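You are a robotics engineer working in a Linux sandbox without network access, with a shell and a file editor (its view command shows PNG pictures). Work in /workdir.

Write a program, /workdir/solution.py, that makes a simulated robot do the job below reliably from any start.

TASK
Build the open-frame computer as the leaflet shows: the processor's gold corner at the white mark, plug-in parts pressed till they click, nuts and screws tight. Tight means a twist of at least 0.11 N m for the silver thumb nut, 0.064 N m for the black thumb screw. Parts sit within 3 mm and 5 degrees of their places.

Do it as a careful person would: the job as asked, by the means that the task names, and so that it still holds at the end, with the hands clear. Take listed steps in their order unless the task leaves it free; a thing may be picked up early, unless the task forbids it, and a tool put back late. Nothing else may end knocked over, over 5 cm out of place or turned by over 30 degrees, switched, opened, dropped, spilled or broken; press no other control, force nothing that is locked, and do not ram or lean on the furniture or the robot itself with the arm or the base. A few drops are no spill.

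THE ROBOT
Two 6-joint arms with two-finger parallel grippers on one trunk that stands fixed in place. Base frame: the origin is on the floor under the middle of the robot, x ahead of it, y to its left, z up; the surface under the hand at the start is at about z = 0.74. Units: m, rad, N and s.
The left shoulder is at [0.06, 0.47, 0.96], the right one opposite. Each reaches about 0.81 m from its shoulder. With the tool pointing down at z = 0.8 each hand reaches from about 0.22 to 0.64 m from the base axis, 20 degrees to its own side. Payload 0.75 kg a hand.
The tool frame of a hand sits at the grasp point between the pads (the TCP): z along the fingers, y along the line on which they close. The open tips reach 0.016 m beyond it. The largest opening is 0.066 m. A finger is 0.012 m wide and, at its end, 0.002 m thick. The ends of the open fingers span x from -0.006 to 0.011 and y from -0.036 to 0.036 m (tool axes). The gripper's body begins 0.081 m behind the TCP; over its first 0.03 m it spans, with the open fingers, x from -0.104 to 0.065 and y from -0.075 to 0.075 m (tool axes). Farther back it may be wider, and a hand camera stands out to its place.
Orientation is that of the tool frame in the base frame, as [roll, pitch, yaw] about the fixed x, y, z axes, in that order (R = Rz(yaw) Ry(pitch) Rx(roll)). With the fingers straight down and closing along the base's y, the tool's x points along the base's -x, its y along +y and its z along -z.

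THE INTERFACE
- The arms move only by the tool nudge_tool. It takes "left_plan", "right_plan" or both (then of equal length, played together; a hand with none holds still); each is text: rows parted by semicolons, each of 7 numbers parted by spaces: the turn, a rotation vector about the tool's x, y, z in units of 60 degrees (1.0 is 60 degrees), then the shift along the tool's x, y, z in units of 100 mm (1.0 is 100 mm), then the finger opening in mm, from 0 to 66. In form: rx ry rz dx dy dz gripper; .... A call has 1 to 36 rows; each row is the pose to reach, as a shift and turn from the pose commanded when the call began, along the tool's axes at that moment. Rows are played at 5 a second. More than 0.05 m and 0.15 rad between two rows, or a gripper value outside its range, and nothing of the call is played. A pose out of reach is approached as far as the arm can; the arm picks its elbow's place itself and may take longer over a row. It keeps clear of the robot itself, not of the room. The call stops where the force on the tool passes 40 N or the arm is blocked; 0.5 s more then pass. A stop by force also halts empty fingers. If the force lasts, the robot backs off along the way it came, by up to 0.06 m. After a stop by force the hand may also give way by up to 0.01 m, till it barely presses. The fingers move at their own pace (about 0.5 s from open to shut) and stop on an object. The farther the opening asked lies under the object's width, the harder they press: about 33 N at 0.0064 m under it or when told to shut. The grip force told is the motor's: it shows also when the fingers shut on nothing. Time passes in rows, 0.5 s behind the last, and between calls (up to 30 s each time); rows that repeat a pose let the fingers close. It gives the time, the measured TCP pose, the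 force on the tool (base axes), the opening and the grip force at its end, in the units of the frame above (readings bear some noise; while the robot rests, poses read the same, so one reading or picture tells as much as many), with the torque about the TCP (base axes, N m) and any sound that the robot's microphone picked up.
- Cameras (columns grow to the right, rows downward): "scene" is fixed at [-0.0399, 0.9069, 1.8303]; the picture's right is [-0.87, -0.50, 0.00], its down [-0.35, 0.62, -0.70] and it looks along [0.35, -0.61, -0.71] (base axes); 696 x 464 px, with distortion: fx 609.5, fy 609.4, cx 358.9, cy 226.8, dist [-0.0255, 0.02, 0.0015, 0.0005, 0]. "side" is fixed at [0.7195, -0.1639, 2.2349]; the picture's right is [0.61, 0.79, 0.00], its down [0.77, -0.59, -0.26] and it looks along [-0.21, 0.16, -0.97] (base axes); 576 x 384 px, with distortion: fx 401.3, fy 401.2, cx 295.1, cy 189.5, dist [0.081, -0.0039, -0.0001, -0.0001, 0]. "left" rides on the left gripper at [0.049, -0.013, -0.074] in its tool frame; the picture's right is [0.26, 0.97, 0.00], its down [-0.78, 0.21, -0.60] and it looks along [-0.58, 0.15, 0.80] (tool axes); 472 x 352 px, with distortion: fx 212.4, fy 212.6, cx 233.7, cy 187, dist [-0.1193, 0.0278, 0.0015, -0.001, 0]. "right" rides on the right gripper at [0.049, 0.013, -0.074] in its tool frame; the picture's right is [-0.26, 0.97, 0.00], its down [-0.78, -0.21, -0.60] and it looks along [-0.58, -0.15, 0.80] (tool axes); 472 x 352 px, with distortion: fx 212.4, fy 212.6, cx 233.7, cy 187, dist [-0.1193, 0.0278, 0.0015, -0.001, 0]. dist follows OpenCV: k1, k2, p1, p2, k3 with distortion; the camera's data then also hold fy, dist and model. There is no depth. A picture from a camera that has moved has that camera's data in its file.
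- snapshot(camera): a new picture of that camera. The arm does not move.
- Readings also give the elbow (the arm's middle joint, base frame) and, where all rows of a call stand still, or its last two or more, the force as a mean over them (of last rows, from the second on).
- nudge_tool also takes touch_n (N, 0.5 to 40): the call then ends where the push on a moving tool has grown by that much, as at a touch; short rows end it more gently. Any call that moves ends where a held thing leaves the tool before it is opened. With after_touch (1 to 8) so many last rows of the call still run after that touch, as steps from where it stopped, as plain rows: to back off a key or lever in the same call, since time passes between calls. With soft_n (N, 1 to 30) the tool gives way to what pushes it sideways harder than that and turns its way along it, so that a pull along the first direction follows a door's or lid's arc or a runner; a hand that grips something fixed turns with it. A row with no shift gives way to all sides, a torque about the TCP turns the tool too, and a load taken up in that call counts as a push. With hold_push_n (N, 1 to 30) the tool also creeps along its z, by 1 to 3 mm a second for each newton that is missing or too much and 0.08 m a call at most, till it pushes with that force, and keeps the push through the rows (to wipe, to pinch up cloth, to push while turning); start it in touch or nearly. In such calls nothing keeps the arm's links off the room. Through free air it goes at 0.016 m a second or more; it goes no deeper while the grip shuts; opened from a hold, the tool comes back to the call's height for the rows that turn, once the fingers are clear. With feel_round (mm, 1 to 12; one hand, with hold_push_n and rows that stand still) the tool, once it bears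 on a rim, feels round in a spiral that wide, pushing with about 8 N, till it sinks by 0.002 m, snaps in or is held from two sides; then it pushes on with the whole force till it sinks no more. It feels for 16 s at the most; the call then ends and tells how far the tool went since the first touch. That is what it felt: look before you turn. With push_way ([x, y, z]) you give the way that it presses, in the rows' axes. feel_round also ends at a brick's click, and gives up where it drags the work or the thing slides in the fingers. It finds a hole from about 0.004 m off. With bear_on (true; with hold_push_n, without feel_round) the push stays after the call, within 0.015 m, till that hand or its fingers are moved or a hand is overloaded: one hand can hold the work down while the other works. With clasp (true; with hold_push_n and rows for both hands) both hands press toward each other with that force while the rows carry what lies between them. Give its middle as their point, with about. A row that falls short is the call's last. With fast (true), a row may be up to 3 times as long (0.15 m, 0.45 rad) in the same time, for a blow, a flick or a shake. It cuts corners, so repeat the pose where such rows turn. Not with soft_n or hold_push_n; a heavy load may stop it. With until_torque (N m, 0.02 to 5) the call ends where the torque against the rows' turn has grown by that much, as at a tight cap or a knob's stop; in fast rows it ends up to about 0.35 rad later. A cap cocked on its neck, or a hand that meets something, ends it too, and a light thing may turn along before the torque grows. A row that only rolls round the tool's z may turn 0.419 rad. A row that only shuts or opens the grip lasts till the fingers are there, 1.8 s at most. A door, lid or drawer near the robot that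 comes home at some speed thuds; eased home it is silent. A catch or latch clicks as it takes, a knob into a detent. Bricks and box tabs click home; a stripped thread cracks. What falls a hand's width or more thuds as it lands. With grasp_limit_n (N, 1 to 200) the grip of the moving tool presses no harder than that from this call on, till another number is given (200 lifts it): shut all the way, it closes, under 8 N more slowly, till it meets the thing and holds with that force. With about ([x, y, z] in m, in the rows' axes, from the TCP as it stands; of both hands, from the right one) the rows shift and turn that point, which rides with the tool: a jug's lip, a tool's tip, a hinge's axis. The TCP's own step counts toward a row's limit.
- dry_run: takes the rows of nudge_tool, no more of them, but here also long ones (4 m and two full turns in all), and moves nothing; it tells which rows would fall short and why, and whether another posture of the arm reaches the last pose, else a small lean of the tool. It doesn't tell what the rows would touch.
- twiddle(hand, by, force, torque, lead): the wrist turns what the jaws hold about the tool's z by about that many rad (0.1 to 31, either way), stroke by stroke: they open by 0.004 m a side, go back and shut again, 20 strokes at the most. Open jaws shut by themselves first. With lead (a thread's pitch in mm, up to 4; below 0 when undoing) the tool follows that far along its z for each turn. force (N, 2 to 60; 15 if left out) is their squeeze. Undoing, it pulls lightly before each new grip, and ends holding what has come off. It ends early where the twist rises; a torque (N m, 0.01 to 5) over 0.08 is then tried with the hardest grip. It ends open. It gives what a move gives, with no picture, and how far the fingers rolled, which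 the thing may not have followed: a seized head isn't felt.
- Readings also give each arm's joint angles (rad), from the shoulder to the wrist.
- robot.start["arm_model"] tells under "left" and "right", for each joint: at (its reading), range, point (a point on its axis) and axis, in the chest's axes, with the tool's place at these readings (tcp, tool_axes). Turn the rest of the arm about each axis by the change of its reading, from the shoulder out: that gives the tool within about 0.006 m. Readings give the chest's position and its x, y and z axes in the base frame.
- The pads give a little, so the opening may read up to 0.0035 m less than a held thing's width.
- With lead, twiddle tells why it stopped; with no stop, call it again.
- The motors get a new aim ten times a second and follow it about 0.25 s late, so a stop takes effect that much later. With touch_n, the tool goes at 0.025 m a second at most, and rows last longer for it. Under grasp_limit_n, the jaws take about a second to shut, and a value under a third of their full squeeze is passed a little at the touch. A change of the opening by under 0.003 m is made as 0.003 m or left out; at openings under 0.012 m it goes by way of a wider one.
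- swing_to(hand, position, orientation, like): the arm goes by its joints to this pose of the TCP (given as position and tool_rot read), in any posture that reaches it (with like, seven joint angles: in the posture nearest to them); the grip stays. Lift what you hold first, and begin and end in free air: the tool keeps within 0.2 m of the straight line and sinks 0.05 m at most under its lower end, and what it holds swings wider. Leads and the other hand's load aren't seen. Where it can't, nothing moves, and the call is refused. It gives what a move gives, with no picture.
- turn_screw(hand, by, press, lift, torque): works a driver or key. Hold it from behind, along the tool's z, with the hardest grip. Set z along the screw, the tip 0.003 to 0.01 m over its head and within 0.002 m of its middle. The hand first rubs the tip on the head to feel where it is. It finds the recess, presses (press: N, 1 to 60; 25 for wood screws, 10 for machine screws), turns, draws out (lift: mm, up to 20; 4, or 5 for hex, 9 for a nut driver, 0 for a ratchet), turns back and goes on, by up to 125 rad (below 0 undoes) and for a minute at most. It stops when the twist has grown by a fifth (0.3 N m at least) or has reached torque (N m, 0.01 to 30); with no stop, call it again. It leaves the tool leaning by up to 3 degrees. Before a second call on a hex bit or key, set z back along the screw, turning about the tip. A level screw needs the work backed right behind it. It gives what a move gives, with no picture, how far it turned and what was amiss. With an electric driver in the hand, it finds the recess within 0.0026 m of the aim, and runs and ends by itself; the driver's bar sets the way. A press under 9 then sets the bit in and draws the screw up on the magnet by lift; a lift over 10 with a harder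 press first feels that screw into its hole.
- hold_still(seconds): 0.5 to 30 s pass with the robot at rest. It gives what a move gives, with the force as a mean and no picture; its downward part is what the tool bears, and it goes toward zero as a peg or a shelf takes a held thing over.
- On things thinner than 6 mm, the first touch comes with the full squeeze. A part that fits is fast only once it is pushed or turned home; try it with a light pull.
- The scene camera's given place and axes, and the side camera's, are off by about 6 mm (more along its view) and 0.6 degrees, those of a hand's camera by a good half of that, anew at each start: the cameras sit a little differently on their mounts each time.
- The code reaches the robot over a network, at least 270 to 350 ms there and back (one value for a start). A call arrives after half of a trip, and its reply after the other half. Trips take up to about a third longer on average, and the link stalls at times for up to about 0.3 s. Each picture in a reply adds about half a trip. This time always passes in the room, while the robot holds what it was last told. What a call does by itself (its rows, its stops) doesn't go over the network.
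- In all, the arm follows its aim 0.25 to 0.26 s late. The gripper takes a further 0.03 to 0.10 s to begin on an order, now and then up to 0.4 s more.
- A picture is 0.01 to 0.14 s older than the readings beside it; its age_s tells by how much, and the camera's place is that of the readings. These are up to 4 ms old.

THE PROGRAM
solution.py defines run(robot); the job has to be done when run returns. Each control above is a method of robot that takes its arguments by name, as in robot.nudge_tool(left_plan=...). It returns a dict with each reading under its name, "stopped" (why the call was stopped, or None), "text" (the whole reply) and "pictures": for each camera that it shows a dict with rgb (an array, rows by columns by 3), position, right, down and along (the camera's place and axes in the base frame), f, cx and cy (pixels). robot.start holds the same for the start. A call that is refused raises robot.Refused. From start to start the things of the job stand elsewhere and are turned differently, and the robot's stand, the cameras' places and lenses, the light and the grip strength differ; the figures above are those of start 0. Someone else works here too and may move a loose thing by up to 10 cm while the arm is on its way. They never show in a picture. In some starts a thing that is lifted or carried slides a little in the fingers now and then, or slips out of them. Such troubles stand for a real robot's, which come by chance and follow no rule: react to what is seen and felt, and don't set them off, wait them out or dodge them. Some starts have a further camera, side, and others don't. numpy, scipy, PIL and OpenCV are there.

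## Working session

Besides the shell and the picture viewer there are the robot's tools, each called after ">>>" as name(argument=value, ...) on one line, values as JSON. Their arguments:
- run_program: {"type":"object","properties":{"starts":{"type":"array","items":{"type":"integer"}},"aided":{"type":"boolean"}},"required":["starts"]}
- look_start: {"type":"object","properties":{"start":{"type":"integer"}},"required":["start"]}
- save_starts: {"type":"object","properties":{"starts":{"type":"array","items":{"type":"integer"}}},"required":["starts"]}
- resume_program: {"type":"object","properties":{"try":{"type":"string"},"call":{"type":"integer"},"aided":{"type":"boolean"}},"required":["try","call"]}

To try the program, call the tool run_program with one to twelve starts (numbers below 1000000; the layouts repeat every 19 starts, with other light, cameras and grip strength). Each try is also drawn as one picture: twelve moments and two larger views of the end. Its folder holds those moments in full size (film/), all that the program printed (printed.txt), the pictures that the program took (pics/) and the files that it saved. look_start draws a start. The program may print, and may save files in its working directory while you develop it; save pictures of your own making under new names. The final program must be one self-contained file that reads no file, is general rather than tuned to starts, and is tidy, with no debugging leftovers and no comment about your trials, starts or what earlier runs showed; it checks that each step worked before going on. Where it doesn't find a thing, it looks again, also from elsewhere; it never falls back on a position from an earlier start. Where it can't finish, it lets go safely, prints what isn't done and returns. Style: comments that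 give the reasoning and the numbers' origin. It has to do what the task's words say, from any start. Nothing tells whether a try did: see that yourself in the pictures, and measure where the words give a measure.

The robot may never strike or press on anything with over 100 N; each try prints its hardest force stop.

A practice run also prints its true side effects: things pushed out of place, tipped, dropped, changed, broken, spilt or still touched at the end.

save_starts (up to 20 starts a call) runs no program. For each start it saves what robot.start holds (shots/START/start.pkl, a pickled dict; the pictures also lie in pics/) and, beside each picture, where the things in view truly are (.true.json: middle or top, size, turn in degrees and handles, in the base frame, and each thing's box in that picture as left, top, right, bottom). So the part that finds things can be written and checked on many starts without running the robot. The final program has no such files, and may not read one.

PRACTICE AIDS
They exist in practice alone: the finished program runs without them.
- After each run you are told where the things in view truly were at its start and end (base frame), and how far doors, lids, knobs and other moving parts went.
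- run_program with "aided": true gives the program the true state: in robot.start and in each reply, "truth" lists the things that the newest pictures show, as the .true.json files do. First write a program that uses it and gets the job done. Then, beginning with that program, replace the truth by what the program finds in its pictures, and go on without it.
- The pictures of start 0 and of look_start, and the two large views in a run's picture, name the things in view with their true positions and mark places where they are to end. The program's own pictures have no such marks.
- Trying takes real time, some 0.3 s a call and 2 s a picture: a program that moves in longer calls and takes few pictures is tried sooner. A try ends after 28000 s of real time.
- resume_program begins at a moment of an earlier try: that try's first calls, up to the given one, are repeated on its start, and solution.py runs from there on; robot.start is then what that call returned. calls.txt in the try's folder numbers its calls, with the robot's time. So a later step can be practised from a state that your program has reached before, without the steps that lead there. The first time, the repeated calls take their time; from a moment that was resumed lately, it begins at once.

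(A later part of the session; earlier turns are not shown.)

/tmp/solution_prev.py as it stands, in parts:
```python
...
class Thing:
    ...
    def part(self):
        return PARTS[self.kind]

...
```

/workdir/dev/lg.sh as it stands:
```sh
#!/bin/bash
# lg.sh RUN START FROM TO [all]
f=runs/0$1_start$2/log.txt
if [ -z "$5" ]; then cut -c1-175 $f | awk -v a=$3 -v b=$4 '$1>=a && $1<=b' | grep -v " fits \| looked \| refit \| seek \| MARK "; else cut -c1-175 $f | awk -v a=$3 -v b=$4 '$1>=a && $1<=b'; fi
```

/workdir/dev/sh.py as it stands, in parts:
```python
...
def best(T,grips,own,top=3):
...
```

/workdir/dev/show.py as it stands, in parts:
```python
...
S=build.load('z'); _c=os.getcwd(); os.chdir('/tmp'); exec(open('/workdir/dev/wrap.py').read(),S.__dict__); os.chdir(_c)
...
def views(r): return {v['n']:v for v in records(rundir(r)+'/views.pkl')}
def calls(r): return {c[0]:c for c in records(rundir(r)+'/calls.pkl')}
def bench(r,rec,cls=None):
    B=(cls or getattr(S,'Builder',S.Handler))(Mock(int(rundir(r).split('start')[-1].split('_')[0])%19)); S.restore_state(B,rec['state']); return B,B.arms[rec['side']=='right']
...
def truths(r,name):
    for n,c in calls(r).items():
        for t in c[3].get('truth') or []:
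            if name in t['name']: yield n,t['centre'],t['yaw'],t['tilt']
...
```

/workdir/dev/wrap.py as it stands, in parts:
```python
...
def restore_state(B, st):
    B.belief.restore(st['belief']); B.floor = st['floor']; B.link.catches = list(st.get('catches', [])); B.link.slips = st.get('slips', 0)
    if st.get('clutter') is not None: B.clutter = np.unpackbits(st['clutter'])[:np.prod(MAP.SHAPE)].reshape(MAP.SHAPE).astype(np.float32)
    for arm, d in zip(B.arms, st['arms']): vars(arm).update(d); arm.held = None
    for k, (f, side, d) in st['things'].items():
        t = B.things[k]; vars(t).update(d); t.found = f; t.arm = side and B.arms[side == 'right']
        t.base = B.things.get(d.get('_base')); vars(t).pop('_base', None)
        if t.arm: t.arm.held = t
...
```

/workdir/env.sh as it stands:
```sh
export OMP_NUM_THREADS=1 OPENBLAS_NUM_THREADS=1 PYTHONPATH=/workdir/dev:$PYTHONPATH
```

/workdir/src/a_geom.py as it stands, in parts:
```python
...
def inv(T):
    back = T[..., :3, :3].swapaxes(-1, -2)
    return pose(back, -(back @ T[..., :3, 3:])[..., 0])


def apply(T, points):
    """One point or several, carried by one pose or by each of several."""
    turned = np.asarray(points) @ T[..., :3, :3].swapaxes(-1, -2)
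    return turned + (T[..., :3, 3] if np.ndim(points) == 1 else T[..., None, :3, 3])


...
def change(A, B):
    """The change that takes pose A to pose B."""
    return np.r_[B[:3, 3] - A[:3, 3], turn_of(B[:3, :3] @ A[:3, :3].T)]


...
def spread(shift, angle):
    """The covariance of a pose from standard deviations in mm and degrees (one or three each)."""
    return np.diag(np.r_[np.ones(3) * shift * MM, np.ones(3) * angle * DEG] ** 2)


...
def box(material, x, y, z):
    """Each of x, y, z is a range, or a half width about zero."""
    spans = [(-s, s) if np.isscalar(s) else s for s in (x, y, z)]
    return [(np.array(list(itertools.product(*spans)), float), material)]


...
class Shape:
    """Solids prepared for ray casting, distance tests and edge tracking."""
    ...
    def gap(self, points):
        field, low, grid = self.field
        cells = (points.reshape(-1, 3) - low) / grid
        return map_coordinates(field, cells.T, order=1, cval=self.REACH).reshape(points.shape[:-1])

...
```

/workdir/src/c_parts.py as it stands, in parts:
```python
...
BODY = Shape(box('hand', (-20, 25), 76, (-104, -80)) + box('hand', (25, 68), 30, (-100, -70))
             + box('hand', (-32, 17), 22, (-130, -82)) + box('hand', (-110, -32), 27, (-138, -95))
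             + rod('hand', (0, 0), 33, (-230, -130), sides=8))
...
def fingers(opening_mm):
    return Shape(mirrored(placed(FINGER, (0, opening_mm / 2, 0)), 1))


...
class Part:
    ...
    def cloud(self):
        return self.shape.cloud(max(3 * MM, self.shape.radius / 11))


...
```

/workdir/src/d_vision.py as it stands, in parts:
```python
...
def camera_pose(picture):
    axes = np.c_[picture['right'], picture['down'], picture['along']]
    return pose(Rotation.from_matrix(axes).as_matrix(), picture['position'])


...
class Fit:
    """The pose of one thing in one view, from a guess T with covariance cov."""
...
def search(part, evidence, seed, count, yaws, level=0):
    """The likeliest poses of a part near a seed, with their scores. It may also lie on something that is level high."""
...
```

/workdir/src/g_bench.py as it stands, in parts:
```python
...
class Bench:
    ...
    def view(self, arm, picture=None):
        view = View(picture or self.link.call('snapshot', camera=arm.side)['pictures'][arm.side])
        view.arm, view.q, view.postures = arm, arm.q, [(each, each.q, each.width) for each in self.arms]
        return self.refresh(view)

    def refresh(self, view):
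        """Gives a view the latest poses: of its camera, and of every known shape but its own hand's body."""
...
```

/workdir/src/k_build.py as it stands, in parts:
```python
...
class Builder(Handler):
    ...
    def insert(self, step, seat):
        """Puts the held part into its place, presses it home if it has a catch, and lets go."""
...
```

```bash
cd /workdir; . ./env.sh; cat > /tmp/a.py <<'E'
import sys,collections,glob,re; sys.path.insert(0,'/workdir/dev')
from show import *
for d in sorted(glob.glob('/workdir/runs/030_*')+glob.glob('/workdir/runs/029_*')):
    for n,c in calls(d).items():
        for k,v in c[3].items():
            if 'out of reach' in k: print(d[-12:],n,k[:6],v[:170],len(c[2].get('left_plan',c[2].get('right_plan','')).split(';')))
E
timeout 200 python3 /tmp/a.py; dev/lg.sh 30 188 560 680 | cut -c1-165
```

```text
029_start169 219 right  row 6 (row 6: the arm would meet the robot's body; short by 0.011 m and 0.087 rad) 13
029_start169 284 right  row 3 (row 3: the arm would meet the robot's body; short by 0.014 m and 0.07 rad) 13
030_start188 625 left h row 2 (row 2: the arm would meet the other arm; short by 0.012 m and 0.0 rad) 6
030_start188 627 right  row 1 (row 1: the arm would meet the other arm; short by 0.017 m and 0.017 rad) 35
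030_start188 634 right  row 2 (row 2: joint 2 at its end (1 is at the shoulder); short by 0.046 m and 0.07 rad) 15
030_start188 635 right  row 1 (row 1: joint 2 at its end (1 is at the shoulder); short by 0.028 m and 0.035 rad) 30
030_start188 636 left h row 2 (row 2: joint 2 at its end (1 is at the shoulder); short by 0.005 m and 0.0 rad) 11
030_start188 638 right  row 1 (row 1: joint 2 at its end (1 is at the shoulder); short by 0.046 m and 0.07 rad) 36
030_start188 639 right  row 5 (row 5: the arm would meet the robot's body; short by 0.012 m and 0.017 rad) 7
030_start188 640 left h row 1 (row 1: joint 2 at its end (1 is at the shoulder); short by 0.035 m and 0.14 rad) 18
030_start188 642 right  row 2 (row 2: joint 2 at its end (1 is at the shoulder); short by 0.035 m and 0.052 rad) 36
030_start188 643 right  row 2 (row 2: the arm would meet the robot's body; short by 0.012 m and 0.035 rad) 11
030_start188 644 left h row 4 (row 4: joint 2 at its end (1 is at the shoulder); short by 0.01 m and 0.07 rad) 18
030_start188 646 right  row 2 (row 2: joint 2 at its end (1 is at the shoulder); short by 0.043 m and 0.052 rad) 36
030_start188 649 left h row 1 (row 1: joint 2 at its end (1 is at the shoulder); short by 0.019 m and 0.122 rad) 36
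030_start188 652 left h row 2 (row 2: joint 2 at its end (1 is at the shoulder); short by 0.021 m and 0.14 rad) 26
030_start188 654 left h row 1 (row 1: joint 2 at its end (1 is at the shoulder); short by 0.027 m and 0.122 rad) 27
030_start188 656 left h row 1 (row 1: joint 2 at its end (1 is at the shoulder); short by 0.028 m and 0.14 rad) 27
030_start188 658 left h row 1 (row 1: joint 2 at its end (1 is at the shoulder); short by 0.024 m and 0.122 rad) 19
030_start188 660 left h row 1 (row 1: joint 2 at its end (1 is at the shoulder); short by 0.039 m and 0.122 rad) 20
030_start188 662 left h row 1 (row 1: joint 2 at its end (1 is at the shoulder); short by 0.02 m and 0.122 rad) 29
030_start188 664 left h row 6 (row 6: joint 2 at its end (1 is at the shoulder); short by 0.011 m and 0.087 rad) 27
030_start189 28 left h row 2 (row 2: the arm would meet the robot's body; short by 0.007 m and 0.052 rad) 12
030_start189 30 left h row 2 (row 2: the arm would meet the robot's body; short by 0.007 m and 0.052 rad) 11
030_start189 52 left h row 2 (row 2: the arm would meet the robot's body; short by 0.004 m and 0.017 rad) 16
560 1700 press 9.5 [-1.9 1.6 2.7] [1.6 -0.8 19.1]
561 1702 press 13 [-1.8 1.6 2.6] [-0.1 1.2 24.3]
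563 1711 rocked [-1.8 1.3 -1.5] [0.161 0.088 -0.192] [2.5 -1.6 17.2] 6
564 1713 press 6 [-1.7 1.2 3] [1.9 -0.6 13.5]
565 1716 press 9.5 [-1.6 1.3 2.8] [1.9 -0.8 19.1]
566 1718 press 13 [-1.6 1.4 2.6] [0.3 1.6 25.1]
568 1727   * nudge_tool None heard: snap
568 1727 rocked [-2 1.9 -6.2] [0.176 0.273 0.067] [4.3 -4.2 9.9] 6
569 1729 press 6 [-1.7 1.7 2.9] [0.3 1.1 15.1]
573 1736 TOOK memory 2 108 real 3.38e+03 cpu 705
573 1736 STEP cooler
573 1736 LEG cooler left 14.2 False [0.086 -0.097 -0.992] [-0 -0 -1] [0.559 0.423 0.862] [0 0 -1] False 
575 1741 confirm cooler 0.405
577 1745 settle [-0.1 0.1 -3.3] [-0.44 0.307 0.199]
579 1748 settle [-0.5 -0.6 -1.3] [0.148 0.249 -0.346]
580 1751 shut 34.3 34
583 1755 swing 0.22@53 0.23@53 0.34@67 0.21@80 0.21@30 0.22@25
583 1755 lifted 34.3 [0 0 3.8 -0 67.4 0]
583 1755 LEG cooler left 13.2 False [-0.006 -0.001 -1] [0.405 0.829 -0.385] [0.586 0.495 0.862] [0 0 -1] True 
587 1768 swing 0.45@-3 0.46@-3 0.41@-10 0.41@-10 0.43@-1 0.42@-1
587 1768 tilt 3.49 [-0.4 0 31.5]
589 1773 settle [-0.6 1.8 -2.1] [-0.023 0.235 0.05]
591 1773 swing 0.46@0 0.42@-7 0.47@4 0.51@0 0.42@-7 0.47@4
591 1773 tilt 0.243 [0.5 -1.5 10.9]
594 1778 swing 0.40@-3 0.42@-7 0.51@0 0.42@-7 0.45@4 0.51@0
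594 1778 tilt 0.0799 [-0.6 0.9 -1.5]
598 1786 confirm cooler 0.472
598 1786 LEG cooler left 9.3 False [0.346 -0.173 -0.922] [0.481 0.789 -0.383] [0.543 0.252 0.789] [0 1 0] True 
600 1793 confirm cooler 0.472
602 1797 settle [1.3 -1.3 0.9] [-0.027 -0.4 0.082]
604 1800 settle [-1.6 -0.3 1.2] [0.097 0.354 -0.148]
605 1804 settle [0.9 -0.5 3.1] [-0.101 -0.194 0.076]
606 1806 shut 43.7 44
608 1807 lifted 43.7 [2.6 0.2 -2.6 0.7 0.5 0.1]
613 1828 swing 0.39@1 0.39@0 0.39@1 0.39@1 0.39@1 0.39@0
613 1828 tilt 0.344 [1.6 -3.4 33.3]
615 1833 settle [-0.8 1.7 -5.4] [0.453 0.287 -0.111]
617 1836 settle [1.2 -1.2 0.3] [-0.371 -0.152 -0.148]
619 1836 swing 0.36@0 0.36@0 0.36@0 0.36@0 0.36@0 0.36@0
619 1836 tilt 0.346 [-1.2 0.7 8.5]
622 1842 swing 0.35@1 0.36@1 0.35@1 0.35@1 0.36@1 0.35@1
622 1842 tilt 0.791 [0.5 0.4 2.3]
626 1848 confirm cooler 0.406
626 1848 LEG cooler left 1.88 True [-0.1 -0.381 -0.919] [-0 -0.923 -0.385] [0.308 0.039 0.767] [-0 0.002 1] True 
630 1865 confirm cooler 0.364
631 1869 blocked [-15.7 -24 10.7] [-3 1.3 -1.9]
632 1870 TROUBLE cooler something is in the way of the hand
641 1880 again 0.44/-0.30
647 1891   * nudge_tool stopped in row 10 (right hand): the force on the tool passed its limit at 40 N (the readings are from after the stop); the commanded pose is 
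664 1934   * nudge_tool stopped in row 6 (left hand): the force on the tool passed its limit at 45 N (the readings are from after the stop); the commanded pose is no
666 1942 LEG cooler left 0.405 True [0.109 0.004 -0.994] [-0 -0.129 -0.992] [0.308 0.039 0.767] [-0 0.002 1] True 
668 1952 confirm cooler 0.0306
668 1952 TROUBLE cooler the cooler is not where it was
674 1961 again -0.07/-1.60
678 1968 LEG cooler left 3.46 True [-0.09 -0.287 -0.954] [-0.001 -0.965 -0.261] [0.308 0.038 0.767] [-0 0.002 1] True 
```

```bash
cd /workdir; . ./env.sh; cat > /tmp/a.py <<'E'
import sys; sys.path.insert(0,'/workdir/dev')
from ko import *
import matplotlib
E
cat > /tmp/a.py <<'E'
import sys; sys.path.insert(0,'/workdir/dev')
from ko import *
pts=np.vstack([S.BODY.cloud(.006),S.fingers(66).cloud(.005)])
beam=S.Shape(S.box('hand',(-50,176),640,(769,829)))
# free space: every hand point of every allowed pose
free=[];bad=[]
for side,poses,op,text in D:
    m=re.search(r'\(row (\d+): ([^;]*); short by',text)
    k=int(m.group(1))-10 if m else 26
    if k<=0: continue
    P=S.apply(poses[max(0,k-4):k],pts).reshape(-1,3)*[1,1 if side=='left' else -1,1]; free.append(P)
    if m and 'body' in m.group(2):
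        Q=S.apply(poses[k],pts)*[1,1 if side=='left' else -1,1]
        if beam.gap(Q).min()>0.003: bad.append((Q,poses[k],beam.gap(Q).min()))
F=np.vstack(free)*1e3; F=F[(F[:,1]>330)]
print(len(bad))
print('z   min x by y-bin (330..630 step 30), min r')
for z in range(830,1010,10):
    s=F[(F[:,2]>=z)&(F[:,2]<z+10)]
    r=np.hypot(s[:,0]-60,s[:,1]-470)
    print(z,[int(s[(s[:,1]>=y)&(s[:,1]<y+30)][:,0].min(initial=999)) for y in range(330,630,30)],np.percentile(r,[0,.02]))
for Q,T,g in bad:
    Q=Q*1e3; r=np.hypot(Q[:,0]-60,Q[:,1]-470); o=[]
    for a,b in ((830,850),(850,870),(870,890),(890,915),(915,950),(950,1000)):
        s=(Q[:,2]>=a)&(Q[:,2]<b); o.append(int(r[s].min(initial=999)))
    print(o,'%.0f'%(g*1e3),T[:3,3]*1e3,(T[:3,0]*10).round(),(T[:3,2]*10).round())
E
cd dev; timeout 250 python3 /tmp/a.py
```

```text
43
z   min x by y-bin (330..630 step 30), min r
830 [149, 163, 149, 145, 144, 159, 153, 140, 142, 128] [86. 98.]
840 [97, 126, 143, 145, 144, 159, 151, 141, 123, 125] [ 86. 101.]
850 [97, 126, 140, 145, 144, 155, 153, 139, 122, 124] [ 86. 101.]
860 [97, 126, 137, 138, 144, 144, 150, 133, 122, 123] [86. 97.]
870 [97, 126, 134, 138, 139, 144, 150, 128, 114, 115] [80. 96.]
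880 [94, 126, 135, 138, 139, 144, 150, 117, 113, 116] [81. 89.]
890 [94, 120, 133, 138, 140, 143, 127, 117, 113, 113] [81. 88.]
900 [94, 120, 133, 137, 136, 133, 126, 117, 115, 107] [76. 88.]
910 [94, 120, 134, 134, 135, 133, 128, 117, 116, 108] [76. 85.]
920 [94, 120, 134, 136, 135, 133, 131, 117, 116, 109] [75. 83.]
930 [94, 116, 115, 121, 134, 133, 132, 115, 106, 114] [73. 81.]
940 [107, 113, 107, 106, 139, 133, 132, 116, 105, 118] [67. 78.]
950 [122, 116, 111, 107, 142, 133, 134, 117, 105, 129] [68. 76.]
960 [125, 120, 112, 111, 140, 136, 134, 115, 106, 133] [71. 79.]
970 [132, 122, 114, 117, 139, 140, 134, 117, 109, 133] [75. 80.]
980 [157, 124, 116, 131, 141, 143, 138, 160, 142, 133] [77. 84.]
990 [150, 130, 118, 138, 146, 155, 146, 152, 142, 133] [80. 89.]
1000 [146, 148, 128, 141, 150, 150, 143, 148, 144, 133] [87. 92.]
[159, 153, 153, 86, 86, 159] 30 [ 239. -543.  811.] [10.  1. -0.] [ -0.  -0. -10.]
[115, 106, 101, 86, 86, 132] 6 [ 224. -497.  831.] [-2. 10. -0.] [ -0.  -0. -10.]
[109, 100, 99, 86, 86, 128] 3 [ 223. -474.  822.] [-5.  9. -0.] [  0.  -0. -10.]
[128, 131, 113, 113, 157, 157] 4 [ 242. -533.  799.] [5. 9. 2.] [  1.   2. -10.]
[119, 115, 104, 104, 124, 143] 6 [221. 544. 809.] [ 8. -6. -0.] [ -0.  -0. -10.]
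[183, 120, 98, 90, 83, 89] 29 [ 213. -437.  872.] [-3. -6. -8.] [-0.  8. -6.]
[150, 106, 106, 106, 169, 169] 3 [243. 559. 759.] [ 5.  9. -0.] [ -0.   0. -10.]
[117, 115, 125, 152, 151, 152] 7 [ 246. -576.  777.] [ 1. -9.  5.] [ 0. -5. -9.]
[111, 111, 165, 155, 155, 155] 7 [ 246. -442.  761.] [  1. -10.  -0.] [ -0.   0. -10.]
[167, 96, 97, 97, 173, 174] 8 [243. 561. 766.] [ 6.  8. -0.] [ -0.  -0. -10.]
[114, 104, 101, 86, 86, 131] 6 [ 225. -491.  829.] [-5. -9.  0.] [ -0.  -0. -10.]
[113, 111, 97, 95, 125, 135] 6 [ 238. -483.  802.] [ 5. -8.  3.] [ 1. -3. -9.]
[119, 123, 105, 105, 149, 149] 3 [236. 520. 796.] [-1. 10.  0.] [  0.   0. -10.]
[118, 109, 108, 73, 73, 112] 8 [ 210. -440.  840.] [-10.   3.   1.] [ 0.  3. -9.]
[138, 127, 117, 112, 98, 98] 7 [ 184. -597.  852.] [4. 9. 0.] [  0.   0. -10.]
[128, 124, 96, 94, 123, 106] 16 [262. 506. 831.] [ -2. -10.   1.] [ 4. -1. -9.]
[94, 94, 145, 133, 133, 133] 4 [227. 492. 763.] [-10.   2.  -0.] [  0.  -0. -10.]
[111, 96, 97, 114, 115, 177] 6 [ 178. -587.  823.] [-6.  7. -3.] [-5. -6. -6.]
[114, 115, 98, 97, 115, 142] 8 [241. 478. 806.] [ 4. -9.  3.] [  1.  -3. -10.]
[124, 115, 107, 104, 72, 72] 11 [ 217. -461.  835.] [ 8. -6.  0.] [  0.   0. -10.]
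[127, 127, 93, 93, 93, 146] 10 [239. 457. 794.] [ 7. -7. -0.] [ -0.  -0. -10.]
[157, 157, 154, 79, 79, 157] 16 [243. 528. 799.] [ 8.  6. -0.] [ -0.  -0. -10.]
[260, 117, 125, 142, 154, 148] 22 [193. 532. 870.] [-5. -3.  8.] [-4. -8. -5.]
[113, 116, 98, 98, 143, 143] 3 [ 235. -464.  798.] [-1. 10. -0.] [ -0.  -0. -10.]
[195, 99, 94, 87, 98, 150] 30 [ 286. -513.  806.] [ 9. -2.  3.] [ 2. -2. -9.]
[157, 151, 151, 81, 81, 155] 30 [ 244. -516.  809.] [10.  2. -0.] [ -0.  -0. -10.]
[184, 177, 94, 93, 92, 168] 20 [247. 374. 791.] [ 8. -5.  1.] [  0.  -1. -10.]
[114, 107, 112, 136, 127, 116] 4 [ 250. -565.  790.] [ 0. -9.  4.] [ 2. -3. -9.]
[114, 117, 100, 101, 147, 147] 6 [ 236. -485.  801.] [  1. -10.   0.] [ -0.  -0. -10.]
[166, 166, 160, 83, 83, 162] 20 [247. 410. 799.] [ 8. -5. -0.] [ -0.   0. -10.]
[147, 141, 129, 130, 127, 148] 3 [201. 360. 828.] [-3.  9. -3.] [-5. -4. -8.]
[115, 109, 105, 99, 100, 101] 7 [221. 467. 826.] [ 6.  8. -1.] [ -1.  -1. -10.]
[128, 129, 126, 89, 91, 152] 13 [ 233. -447.  792.] [ 9. -5. -0.] [ -1.  -0. -10.]
[157, 160, 153, 82, 75, 82] 30 [231. 437. 827.] [10. -1. -1.] [-1. -6. -8.]
[152, 117, 113, 114, 107, 127] 5 [ 209. -584.  837.] [-4.  8. -5.] [-2. -6. -8.]
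[162, 151, 96, 92, 96, 157] 30 [251. 502. 818.] [ 9. -2.  2.] [ 1. -3. -9.]
[139, 118, 106, 85, 80, 115] 23 [ 239. -455.  863.] [-0. -8.  5.] [ 3. -5. -8.]
[177, 109, 106, 106, 111, 138] 25 [202. 425. 860.] [-2. -5.  8.] [-5. -7. -5.]
[124, 97, 97, 146, 137, 137] 9 [227. 508. 785.] [-10.   3.   0.] [ -0.   0. -10.]
[124, 113, 101, 100, 86, 98] 10 [ 220. -512.  847.] [-4.  9. -1.] [  0.  -1. -10.]
[352, 331, 334, 349, 384, 391] 4 [254. 128. 777.] [-1. 10.  3.] [ 2.  3. -9.]
[149, 107, 102, 100, 110, 96] 26 [ 275. -516.  827.] [7. 5. 5.] [ 5.  1. -9.]
[124, 114, 105, 96, 83, 83] 19 [208. 526. 863.] [ 5. -9.  0.] [ -0.  -0. -10.]
```

```bash
cd /workdir; dev/lg.sh 30 188 225 400 | cut -c1-165 | head -64
```

```text
226 581 off [-0.6 -0.3 -1.9]
228 594 rolled 5.79 16.6 30.1 [-0.19 0.12 0.09] [3 4.9 0.1]
230 600 off [-0.4 0.5 -1.8]
232 608   * nudge_tool stopped in row 20 (right hand): the torque grew by the amount asked; the commanded pose is now the measured one stopped in row 20 (right hand)
232 608 rolled 3.39 16.4 29.8 [-0.15 0.06 -0.27] [3 7.9 2.3]
234 611 off [-1.3 0.7 -2.1]
236 615   * nudge_tool stopped in row 7 (right hand): the torque grew by the amount asked; the commanded pose is now the measured one stopped in row 7 (right hand): 
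236 615 rolled 0.123 16.4 29.7 [-0.14 0.07 -0.02] [3.9 8.7 2.5]
237 617 tight 16.4 [-0.16 0.17 0.39]
241 622 TOOK nut 1 273 real 1.41e+03 cpu 99.9
241 622 STEP nut 2
247 636 marks s0.49@227,-291 s0.47@233,-356 s0.36@203,-237 n0.29@209,-239 s0.03@262,-343 n0.00@210,-332 n0.00@210,-295 n0.00@210,-272 s0.00@312,-239
249 649 inspect nut 2 0.401 0.349 [206.2 -238.2 749.2] [0.604 0.412 0.682]
251 658 inspect nut 2 0.343 0.274 [206.2 -238.9 749.2] [0.604 0.412 0.682]
253 664 inspect nut 2 0.37 0.289 [206.2 -238.2 749.2] [0.604 0.412 0.682]
255 670 inspect nut 2 0.333 0.27 [206.2 -238.2 749.2] [0.604 0.412 0.682]
255 670 as other 0.278
255 670 LEG nut 2 right 11.7 False [-0.377 -0.064 -0.924] [-0.377 -0.064 -0.924] [0.26 -0.238 0.744] [-0.742 0 0.67] True SHOVE
255 670    truth silver thumb nut 670 [0.305 -0.007 0.777] 57 0 [0.77 0.784]
255 670    truth silver thumb nut 670 [0.204 -0.239 0.748] 55 18 [0.738 0.759]
257 699 confirm nut 2 0.289
259 704 settle [-1.6 1.4 0.1] [0.008 -0.316 0.219]
261 707 settle [0.9 1.9 1.9] [0.211 -0.165 0.179]
262 710 settle [1.1 0.1 0.1] [0.183 -0.055 -0.108]
263 713 shove [0.2 0.4 -1.3] [1.1 0.7 1.3] [58.9 4 0.1] -0.97
264 718 shoved [61 2.6 0.5] -1.06 [-2.9 -2.4 2]
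268 724 inspect nut 2 0 0 [260.3 -242.9 753.9] [0 0 1]
269 724    truth silver thumb nut 724 [0.305 -0.007 0.777] 57 0 [0.77 0.784]
269 724    truth silver thumb nut 724 [0.203 -0.239 0.748] 55 12 [0.739 0.757]
275 739 marks s0.61@232,-356 n0.52@207,-238 s0.35@226,-291 s0.11@309,-244 s0.04@257,-351 n0.00@240,-426 n0.00@235,-338 n-0.05@227,-101 n-0.06@211,-339
277 752 inspect nut 2 0.481 0.42 [206.8 -239.2 749.2] [0.604 0.412 0.682]
279 761 inspect nut 2 0.339 0.299 [206.8 -239.2 749.2] [0.604 0.412 0.682]
281 767 inspect nut 2 0.357 0.286 [206.8 -239.2 749.2] [0.604 0.412 0.682]
283 772 inspect nut 2 0.321 0.257 [206.8 -238.5 749.2] [0.604 0.412 0.682]
283 772 as other 0.319
283 772 LEG nut 2 right 12.8 False [-0.377 -0.064 -0.924] [-0.377 -0.064 -0.924] [0.262 -0.23 0.744] [-0.748 0 0.664] True SHOVE
283 772    truth silver thumb nut 772 [0.305 -0.007 0.777] 57 0 [0.77 0.784]
283 772    truth silver thumb nut 772 [0.203 -0.239 0.748] 55 12 [0.739 0.757]
285 797 confirm nut 2 0.199
287 802 settle [-0.9 -0.9 -1.6] [-0.049 0.14 0.135]
289 805 settle [1 -0.4 0.5] [0.273 -0.038 0.138]
290 809 shove [0.6 -1.1 -1.7] [0 -0.2 1.6] [60.7 12.7 0] -0.214
291 814 shoved [63.1 13.2 -0.8] -0.296 [0 -1.1 1]
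295 820 inspect nut 2 0 0 [262.7 -232.7 753.9] [0 0 1]
296 820    truth silver thumb nut 820 [0.305 -0.007 0.777] 57 0 [0.77 0.784]
296 820    truth silver thumb nut 820 [0.203 -0.239 0.748] 54 6 [0.739 0.756]
302 836 marks n0.94@207,-238 s0.64@232,-355 s0.37@226,-291 s0.09@268,-349 s0.04@304,-237 n0.01@264,-357 n0.00@240,-426 n0.00@237,-340 n-0.09@237,-103
304 849 inspect nut 2 0.484 0.354 [207.3 -238.6 748] [0 0 1]
306 859 inspect nut 2 0.359 0.296 [208 -238.6 749] [0.276 0 0.961]
308 864 inspect nut 2 0.357 0.279 [208 -238.6 749] [0.276 0 0.961]
310 870 inspect nut 2 0.347 0.277 [208 -238.6 749] [0.276 0 0.961]
310 870 as other 0.344
310 870 LEG nut 2 right 10.7 True [-0.399 0.007 -0.917] [0.065 0.114 -0.991] [0.309 0.082 0.775] [-0.001 -0.001 1] True 
312 894 confirm nut 2 0.405
314 898 settle [-1.7 0.3 -0.2] [0.56 0.056 0.244]
315 902 blocked [-3.4 -1.6 -5.2] [3.3 0 14.4]
316 903 TROUBLE nut 2 something is in the way of the hand
326 923 marks n0.77@208,-239 s0.63@232,-356 s0.46@226,-291 s0.12@309,-244 s0.09@261,-349 s0.01@270,-318 n0.00@240,-426 n0.00@261,-366 n-0.05@227,-101
328 936 inspect nut 2 0.753 0.477 [207.5 -238.7 748] [0 0 1]
330 945 inspect nut 2 0.837 0.528 [206.1 -238.7 749] [0.276 0 0.961]
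330 945 as other 0.241
330 945 LEG nut 2 right 11.7 True [-0.602 0.018 -0.798] [0.001 0.384 -0.923] [0.309 0.082 0.775] [-0.002 -0 1] True 
332 973 confirm nut 2 0.268
334 976 settle [0.086 -0.866 0.144] [0.1 -0.3 -1.1]
```

```bash
cd /workdir; . ./env.sh; dev/lg.sh 30 188 335 450 | cut -c1-150 | grep -v "marks\|as other" | head -50; cd dev; timeout 200 python3 show.py 30_188:249,251,312,314,328,330,332,334 "nut 2" 35
```

```text
335 980 blocked [-6 -0.5 -7.9] [5.1 -1.3 17.2]
336 981 TROUBLE nut 2 something is in the way of the hand
348 1012 inspect nut 2 0.762 0.499 [210.3 -236.1 753.8] [0 0 1]
350 1021 inspect nut 2 0.764 0.504 [207.5 -238.9 748] [0 0 1]
350 1021 LEG nut 2 right 16.1 True [-0.389 -0.024 -0.921] [0.001 0.384 -0.923] [0.309 0.082 0.775] [-0.001 -0.001 1] True 
352 1056 confirm nut 2 0.887
354 1059 settle [1.1 0.4 -0.4] [0.251 -0.114 -0.18]
355 1063 blocked [-3.6 -1.3 -4.9] [2.5 -0.3 13.6]
356 1064 TROUBLE nut 2 something is in the way of the hand
368 1096 inspect nut 2 0.706 0.462 [210.3 -236.7 753.7] [0 0 1]
370 1104 inspect nut 2 0.765 0.492 [207.5 -238.8 748] [0 0 1]
370 1104 LEG nut 2 right 17.5 True [-0.388 0.006 -0.922] [0.001 0.384 -0.923] [0.309 0.082 0.775] [-0.001 0.001 1] True 
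372 1128 confirm nut 2 0.981
374 1132 settle [-1.4 -1.5 0.2] [0.111 0.09 -0.029]
375 1135 blocked [-2.7 0.6 -4.3] [1.5 -2.7 12]
376 1136 TROUBLE nut 2 something is in the way of the hand
388 1168 inspect nut 2 0.707 0.45 [207.5 -238.8 748] [0 0 1]
390 1176 inspect nut 2 0.816 0.532 [207.5 -239.5 748] [0 0 1]
390 1176 LEG nut 2 right 19 True [-0.475 0.185 -0.86] [-0.129 0.485 -0.865] [0.309 0.082 0.775] [-0.002 0 1] True 
392 1210 confirm nut 2 0.733
394 1215 settle [1.5 1.3 2.6] [-0.06 -0.324 0.766]
395 1218 blocked [-4.2 1.9 -5.6] [-0.2 -6.4 13.4]
396 1219 TROUBLE nut 2 something is in the way of the hand
408 1251 inspect nut 2 0.732 0.501 [208 -238.7 748] [0 0 1]
410 1260 inspect nut 2 0.819 0.559 [207.3 -239.4 748] [0 0 1]
410 1260 LEG nut 2 right 18.2 True [-0.469 -0.19 -0.862] [-0.129 0.485 -0.865] [0.309 0.082 0.775] [-0.002 -0 1] True 
412 1294 confirm nut 2 0.427
414 1298 settle [-0.9 -0.7 -1.6] [0.235 0.568 -0.217]
415 1302 blocked [-2.4 -1.9 -6.6] [3.9 0.5 13.9]
416 1302 TROUBLE nut 2 something is in the way of the hand
428 1335 inspect nut 2 0.704 0.522 [206.8 -238.8 748] [0 0 1]
430 1344 inspect nut 2 0.829 0.576 [206.8 -238.8 748] [0 0 1]
430 1344 LEG nut 2 right 19.5 False [-0.364 -0.225 -0.904] [-0.364 -0.225 -0.904] [0.26 -0.241 0.74] [-0.006 0 1] True SHOVE
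430 1344    truth silver thumb nut 1.34e+03 [0.305 -0.007 0.777] 57 0 [0.77 0.784]
430 1344    truth silver thumb nut 1.34e+03 [0.203 -0.239 0.747] 54 0 [0.74 0.754]
432 1378 confirm nut 2 0.476
434 1382 settle [0.096 0.369 -0.628] [0.091 -0.135 -0.103]
436 1385 settle [1.9 -0.8 1.8] [0.208 -0.205 -0.023]
437 1388 settle [0.7 1.1 1.2] [0.051 -0.091 -0.186]
438 1390 settle [-0.924 0.071 -0.299] [-0.016 0.192 0.07]
439 1393 shove [1.7 1.9 0.8] [1.9 2.8 5.1] [52.6 -1.8 -0.1] 0.48
440 1398 shoved [53.3 -4.2 -1.8] 0.527 [-3.3 -3.9 1.3]
444 1404 inspect nut 2 0 0 [254.1 -250.7 753.6] [0 0 1]
445 1404    truth silver thumb nut 1.4e+03 [0.305 -0.007 0.777] 57 0 [0.77 0.784]
445 1404    truth silver thumb nut 1.4e+03 [0.201 -0.24 0.747] 54 0 [0.74 0.754]
```

View /tmp/a.png

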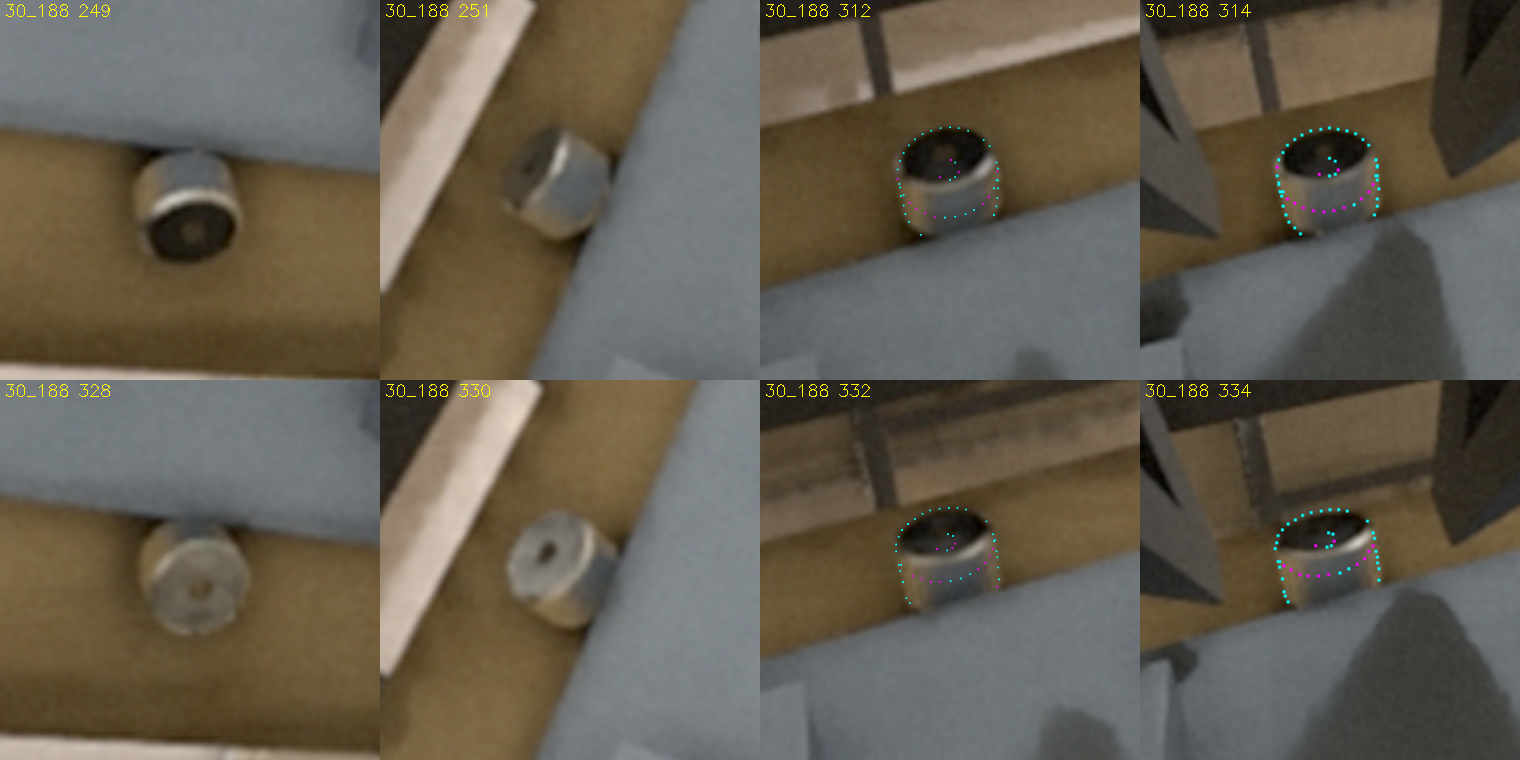

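```bash
cd /workdir; . ./env.sh; grep -n "refit\|TROUBLE\|FAILED\|STEP" runs/030_start183/log.txt | cut -d: -f2 | cut -c1-110 | head -60; cat > /tmp/a.py <<'E'
import sys,glob; sys.path.insert(0,'/workdir/dev')
from show import *
np.set_printoptions(precision=1,suppress=True,linewidth=170)
V=views('30_183'); m0=None
for n in sorted(V):
    if V[n]['side']!='right': continue
    P,vals=V[n]['state']['belief']
    if m0 is None: m0=vals[5]; last=None
    d=S.change(m0,vals[5])
    cur=np.r_[vals[3]/S.DEG,d[:3]*1e3]
    if last is None or np.abs(cur-last).max()>0.8:
        print(n,'off',vals[3]/S.DEG,'sd',np.sqrt(np.diag(P)[18:24])/S.DEG,'mount',d[:3]*1e3,d[3:]/S.DEG,'sd',np.sqrt(np.diag(P)[30:33])*1e3); last=cur
E
timeout 200 python3 /tmp/a.py | head -40
```

```text
23 95 refit frame 0.177 564 0.53 [-0.8 -10.4 -2.6]
24 102 STEP processor
43 151 refit frame 0.0896 557 0.324 [9.6 23.6 2.5]
49 160 refit frame 0.0794 533 0.444 [7.1 19.8 5.3]
51 164 refit frame 0.0916 504 0.454 [-6.3 -15 -0.4]
58 180 refit frame 0.192 465 0.439 [0.1 13.2 -0.2]
59 180 refit frame 0.109 472 0.443 [-6.1 -13 -0.4]
61 185 refit frame 0.0698 506 0.449 [4.8 10.2 -0.4]
62 185 refit frame 0.1 480 0.447 [-6.2 -9.5 -0.2]
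66 194 refit frame 0.0931 573 0.44 [3.9 8.7 -0.4]
67 194 refit frame 0.172 562 0.514 [-6.1 -6.4 -0.8]
67 194 TROUBLE processor the processor does not sit in its place
75 218 refit frame 0.256 711 0.593 [7 0.2 -0]
75 218 refit left tray 0.259 89.3 0.345 [7 4.6 -1.8]
79 227 refit frame 0.185 606 0.533 [5.1 -0 0.2]
83 239 refit frame 0.209 655 0.467 [-4.8 1.5 -2.1]
83 239 refit left tray 0.204 97 0.38 [1 5.3 0.1]
93 264 TROUBLE processor something is in the way of the hand
103 288 refit frame 0.265 698 0.576 [0.1 6.2 0.2]
110 302 STEP socket frame
118 323 TROUBLE socket frame something is in the way of the hand
127 337 refit frame 0.0916 303 0.561 [0.3 -8.8 -0.2]
129 343 refit right tray 0.239 170 0.54 [0.3 -4 0.3]
140 371 refit frame 0.276 597 0.562 [-0 6.5 0]
160 409 STEP nut 1
167 427 refit right tray 0.208 161 0.618 [-0.1 5.3 -0.4]
178 455 TROUBLE nut 1 something is in the way of the hand
222 554 refit right tray 0.259 94.7 0.33 [-1.8 1.3 -0]
225 558 refit right tray 0.24 94.7 0.283 [-4.7 2.4 -0]
230 565 refit right tray 0.244 95 0.341 [-5.1 3.6 -0.1]
345 854 refit left tray 0.286 100 0.294 [1.4 0.7 -0.1]
352 872 refit left tray 0.284 98.1 0.298 [2 0.7 -0.2]
362 896 TROUBLE nut 1 something is in the way of the hand
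373 926 refit left tray 0.282 98.8 0.287 [0.66 0.472 -0.076]
424 1032 TROUBLE nut 1 the nut is not on its thread
480 1163 STEP nut 2
588 1448 STEP heat shield
599 1474 TROUBLE heat shield something is in the way of the hand
622 1524 refit frame 0.201 435 0.384 [9.4 0.1 0.3]
628 1532 refit frame 0.243 401 0.402 [2.7 -0.2 -0.1]
634 1556 refit frame 0.246 413 0.408 [2.5 -0.1 -0.2]
642 1572 STEP memory 1
667 1638 refit frame 0.281 490 0.399 [-1.4 3.9 -0.1]
683 1680 STEP memory 2
797 1979 STEP cooler
810 2038 refit frame 0.0986 133 0.465 [5.8 10.6 0.3]
810 2038 refit left tray 0.0554 187 0.477 [11.5 11 0.4]
824 2066 refit left tray 0.218 238 0.514 [-7 -5.4 -4.3]
838 2096 refit left tray 0.126 260 0.511 [7.6 6.8 1.5]
879 2179 refit left tray 0.262 289 0.41 [-2.4 -1.8 -0.1]
898 2223 refit right tray 0.101 84.5 0.396 [9.6 4.9 0.1]
903 2231 refit right tray 0.166 111 0.346 [2.8 2.6 -0.4]
904 2231 refit right tray 0.101 84.7 0.373 [5.8 9.6 -0.2]
906 2235 refit right tray 0.155 94.8 0.357 [3.2 3.2 -0.6]
908 2238 refit right tray 0.154 108 0.382 [3.1 3.3 -0.5]
910 2242 refit right tray 0.164 101 0.349 [3.4 3 -0.4]
915 2260 refit frame 0.253 416 0.403 [-1.1 -1.7 0]
915 2260 refit left tray 0.209 141 0.428 [-4.3 -4.4 0.4]
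915 2260 refit right tray 0.11 84.7 0.326 [5.6 6.1 -0.2]
916 2260 refit right tray 0.187 102 0.318 [3.9 1.9 -0.5]
0 off [0. 0. 0. 0. 0. 0.] sd [1.2 1.2 1.2 2.5 1.8 2.5] mount [0. 0. 0.] [0. 0. 0.] sd [3. 3. 3.]
9 off [ 0. -0. -0.  0. -0.  0.] sd [1.2 1.2 1.2 2.5 1.8 2.5] mount [-0.6  3.5  1.9] [ 0.1 -0.   0.8] sd [1.1 1.2 1.1]
11 off [-1.  -1.6  0.2 -0.7  3.2 -0.2] sd [0.4 0.7 0.9 0.5 0.6 0.7] mount [-0.5  3.8  1.8] [ 0.1 -0.2  1.2] sd [0.3 0.4 0.4]
13 off [-1.  -2.1  1.3 -0.1  2.5 -0.5] sd [0.3 0.6 0.8 0.3 0.5 0.5] mount [-0.5  3.9  1.8] [ 0.2 -0.2  1.2] sd [0.3 0.4 0.4]
15 off [-0.7 -1.6 -0.  -0.7  3.  -0.3] sd [0.2 0.4 0.5 0.3 0.3 0.3] mount [-0.5  4.1  1.5] [ 0.3 -0.1  1.3] sd [0.3 0.4 0.3]
43 off [-0.3 -0.9 -1.  -1.   3.   0.4] sd [0.2 0.2 0.3 0.1 0.2 0.3] mount [-0.3  3.6  1. ] [ 0.4 -0.1  1.1] sd [0.2 0.3 0.3]
61 off [-0.4 -1.3 -0.1 -0.9  2.3  0.3] sd [0.1 0.2 0.2 0.1 0.1 0.3] mount [-0.3  3.5  0.6] [0.5 0.1 1.1] sd [0.2 0.3 0.3]
116 off [-0.4 -1.5  0.3 -0.7  2.2  0.8] sd [0.1 0.1 0.2 0.1 0.1 0.2] mount [ 0.5  2.7 -0.2] [ 0.3 -0.   0.9] sd [0.2 0.3 0.3]
173 off [-0.4 -1.3  0.1 -0.7  2.2  0.9] sd [0.1 0.1 0.1 0.1 0.1 0.2] mount [ 0.8  2.3 -1.1] [ 0.3 -0.1  0.7] sd [0.2 0.2 0.3]
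238 off [-0.2 -1.2  0.1 -0.7  2.1  1.1] sd [0.1 0.1 0.1 0.1 0.1 0.2] mount [ 1.3  1.7 -1.9] [ 0.3 -0.1  0.5] sd [0.2 0.2 0.2]
486 off [-0.1 -1.1  0.  -0.7  2.1  1.2] sd [0.1 0.1 0.1 0.1 0.1 0.2] mount [ 2.   1.3 -2.7] [ 0.2 -0.2  0.4] sd [0.1 0.2 0.2]
814 off [-0.2 -1.1  0.3 -0.7  1.9  1.3] sd [0.  0.1 0.1 0.  0.1 0.2] mount [ 2.2  1.1 -3.6] [ 0.2 -0.1  0.3] sd [0.1 0.2 0.2]
942 off [-0.1 -0.9  0.2 -0.6  1.9  1.4] sd [0.  0.1 0.1 0.  0.1 0.2] mount [ 2.4  1.  -4.4] [ 0.2 -0.1  0.2] sd [0.1 0.2 0.2]
1074 off [-0.2 -0.7 -0.1 -0.7  1.8  1.5] sd [0.  0.1 0.1 0.  0.1 0.2] mount [ 2.5  0.8 -5.4] [ 0.2 -0.1 -0.1] sd [0.1 0.2 0.2]
1212 off [-0.2 -0.5 -0.2 -0.7  1.8  1.6] sd [0.  0.  0.1 0.  0.  0.2] mount [ 2.8  0.6 -6.2] [ 0.1 -0.1 -0.2] sd [0.1 0.2 0.2]
1343 off [-0.2 -0.4 -0.3 -0.7  1.8  1.7] sd [0.  0.  0.1 0.  0.  0.2] mount [ 3.   0.4 -7. ] [ 0.1 -0.1 -0.3] sd [0.1 0.2 0.2]
1594 off [-0.2 -0.3 -0.3 -0.7  1.8  1.8] sd [0.  0.  0.  0.  0.  0.2] mount [ 3.2  0.2 -7.8] [ 0.1 -0.1 -0.4] sd [0.1 0.2 0.1]
```

```bash
cd /workdir; . ./env.sh; cat > dev/cam.py <<'E'
"""cam.py RUN : camera poses relative to the frame, from the pictures alone"""
import sys,glob; sys.path.insert(0,'/workdir/dev')
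from show import *
r=sys.argv[1]; V=views(r); out=[]
B,_=bench(r,V[min(V)])
for n in sorted(V)[:int(sys.argv[2])]:
    S.restore_state(B,V[n]['state']); arm=B.arms[V[n]['side']=='right']; fr=B.things['frame']
    if not fr.found: continue
    v=B.view(arm,V[n]['pic']); best=None
    for mm in (3,12,25):
        B.refresh(v); f=S.Fit(v,'frame',fr.T,S.spread(mm,mm/8))
        if best is None or f.quality>best.quality+.02: best=f
        if best.quality>.5 or best.weight<150: break
    if best.weight>250 and best.quality>.4:
        v.scene['frame']=(fr.part.shape,best.T); f=S.Fit(v,'frame',best.T,S.spread(3,.6))
        out.append((n,arm.side,arm.q.copy(),S.inv(f.T)@v.T,S.camera_pose(V[n]['pic']),f.quality,f.weight,fr.T.copy()))
pickle.dump(out,open(f'/tmp/cam_{r}.pkl','wb')); print(len(out))
E
cd dev; (timeout 500 python3 cam.py 30_183 330 &  timeout 500 python3 cam.py 30_185 330; wait); cat > /tmp/a.py <<'E'
import sys; sys.path.insert(0,'/workdir/dev')
from show import *
print(sorted({(tuple(c),y) for n,c,y,t in truths('30_183','open computer')}))
E
timeout 100 python3 /tmp/a.py
```

```text
149
208
[((0.405, 0.008, 0.801), -90.0), ((0.405, 0.009, 0.801), -90.0), ((0.405, 0.01, 0.801), -90.0), ((0.406, 0.01, 0.801), -90.0), ((0.407, 0.01, 0.801), -90.0), ((0.407, 0.011, 0.801), -90.0)]
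```

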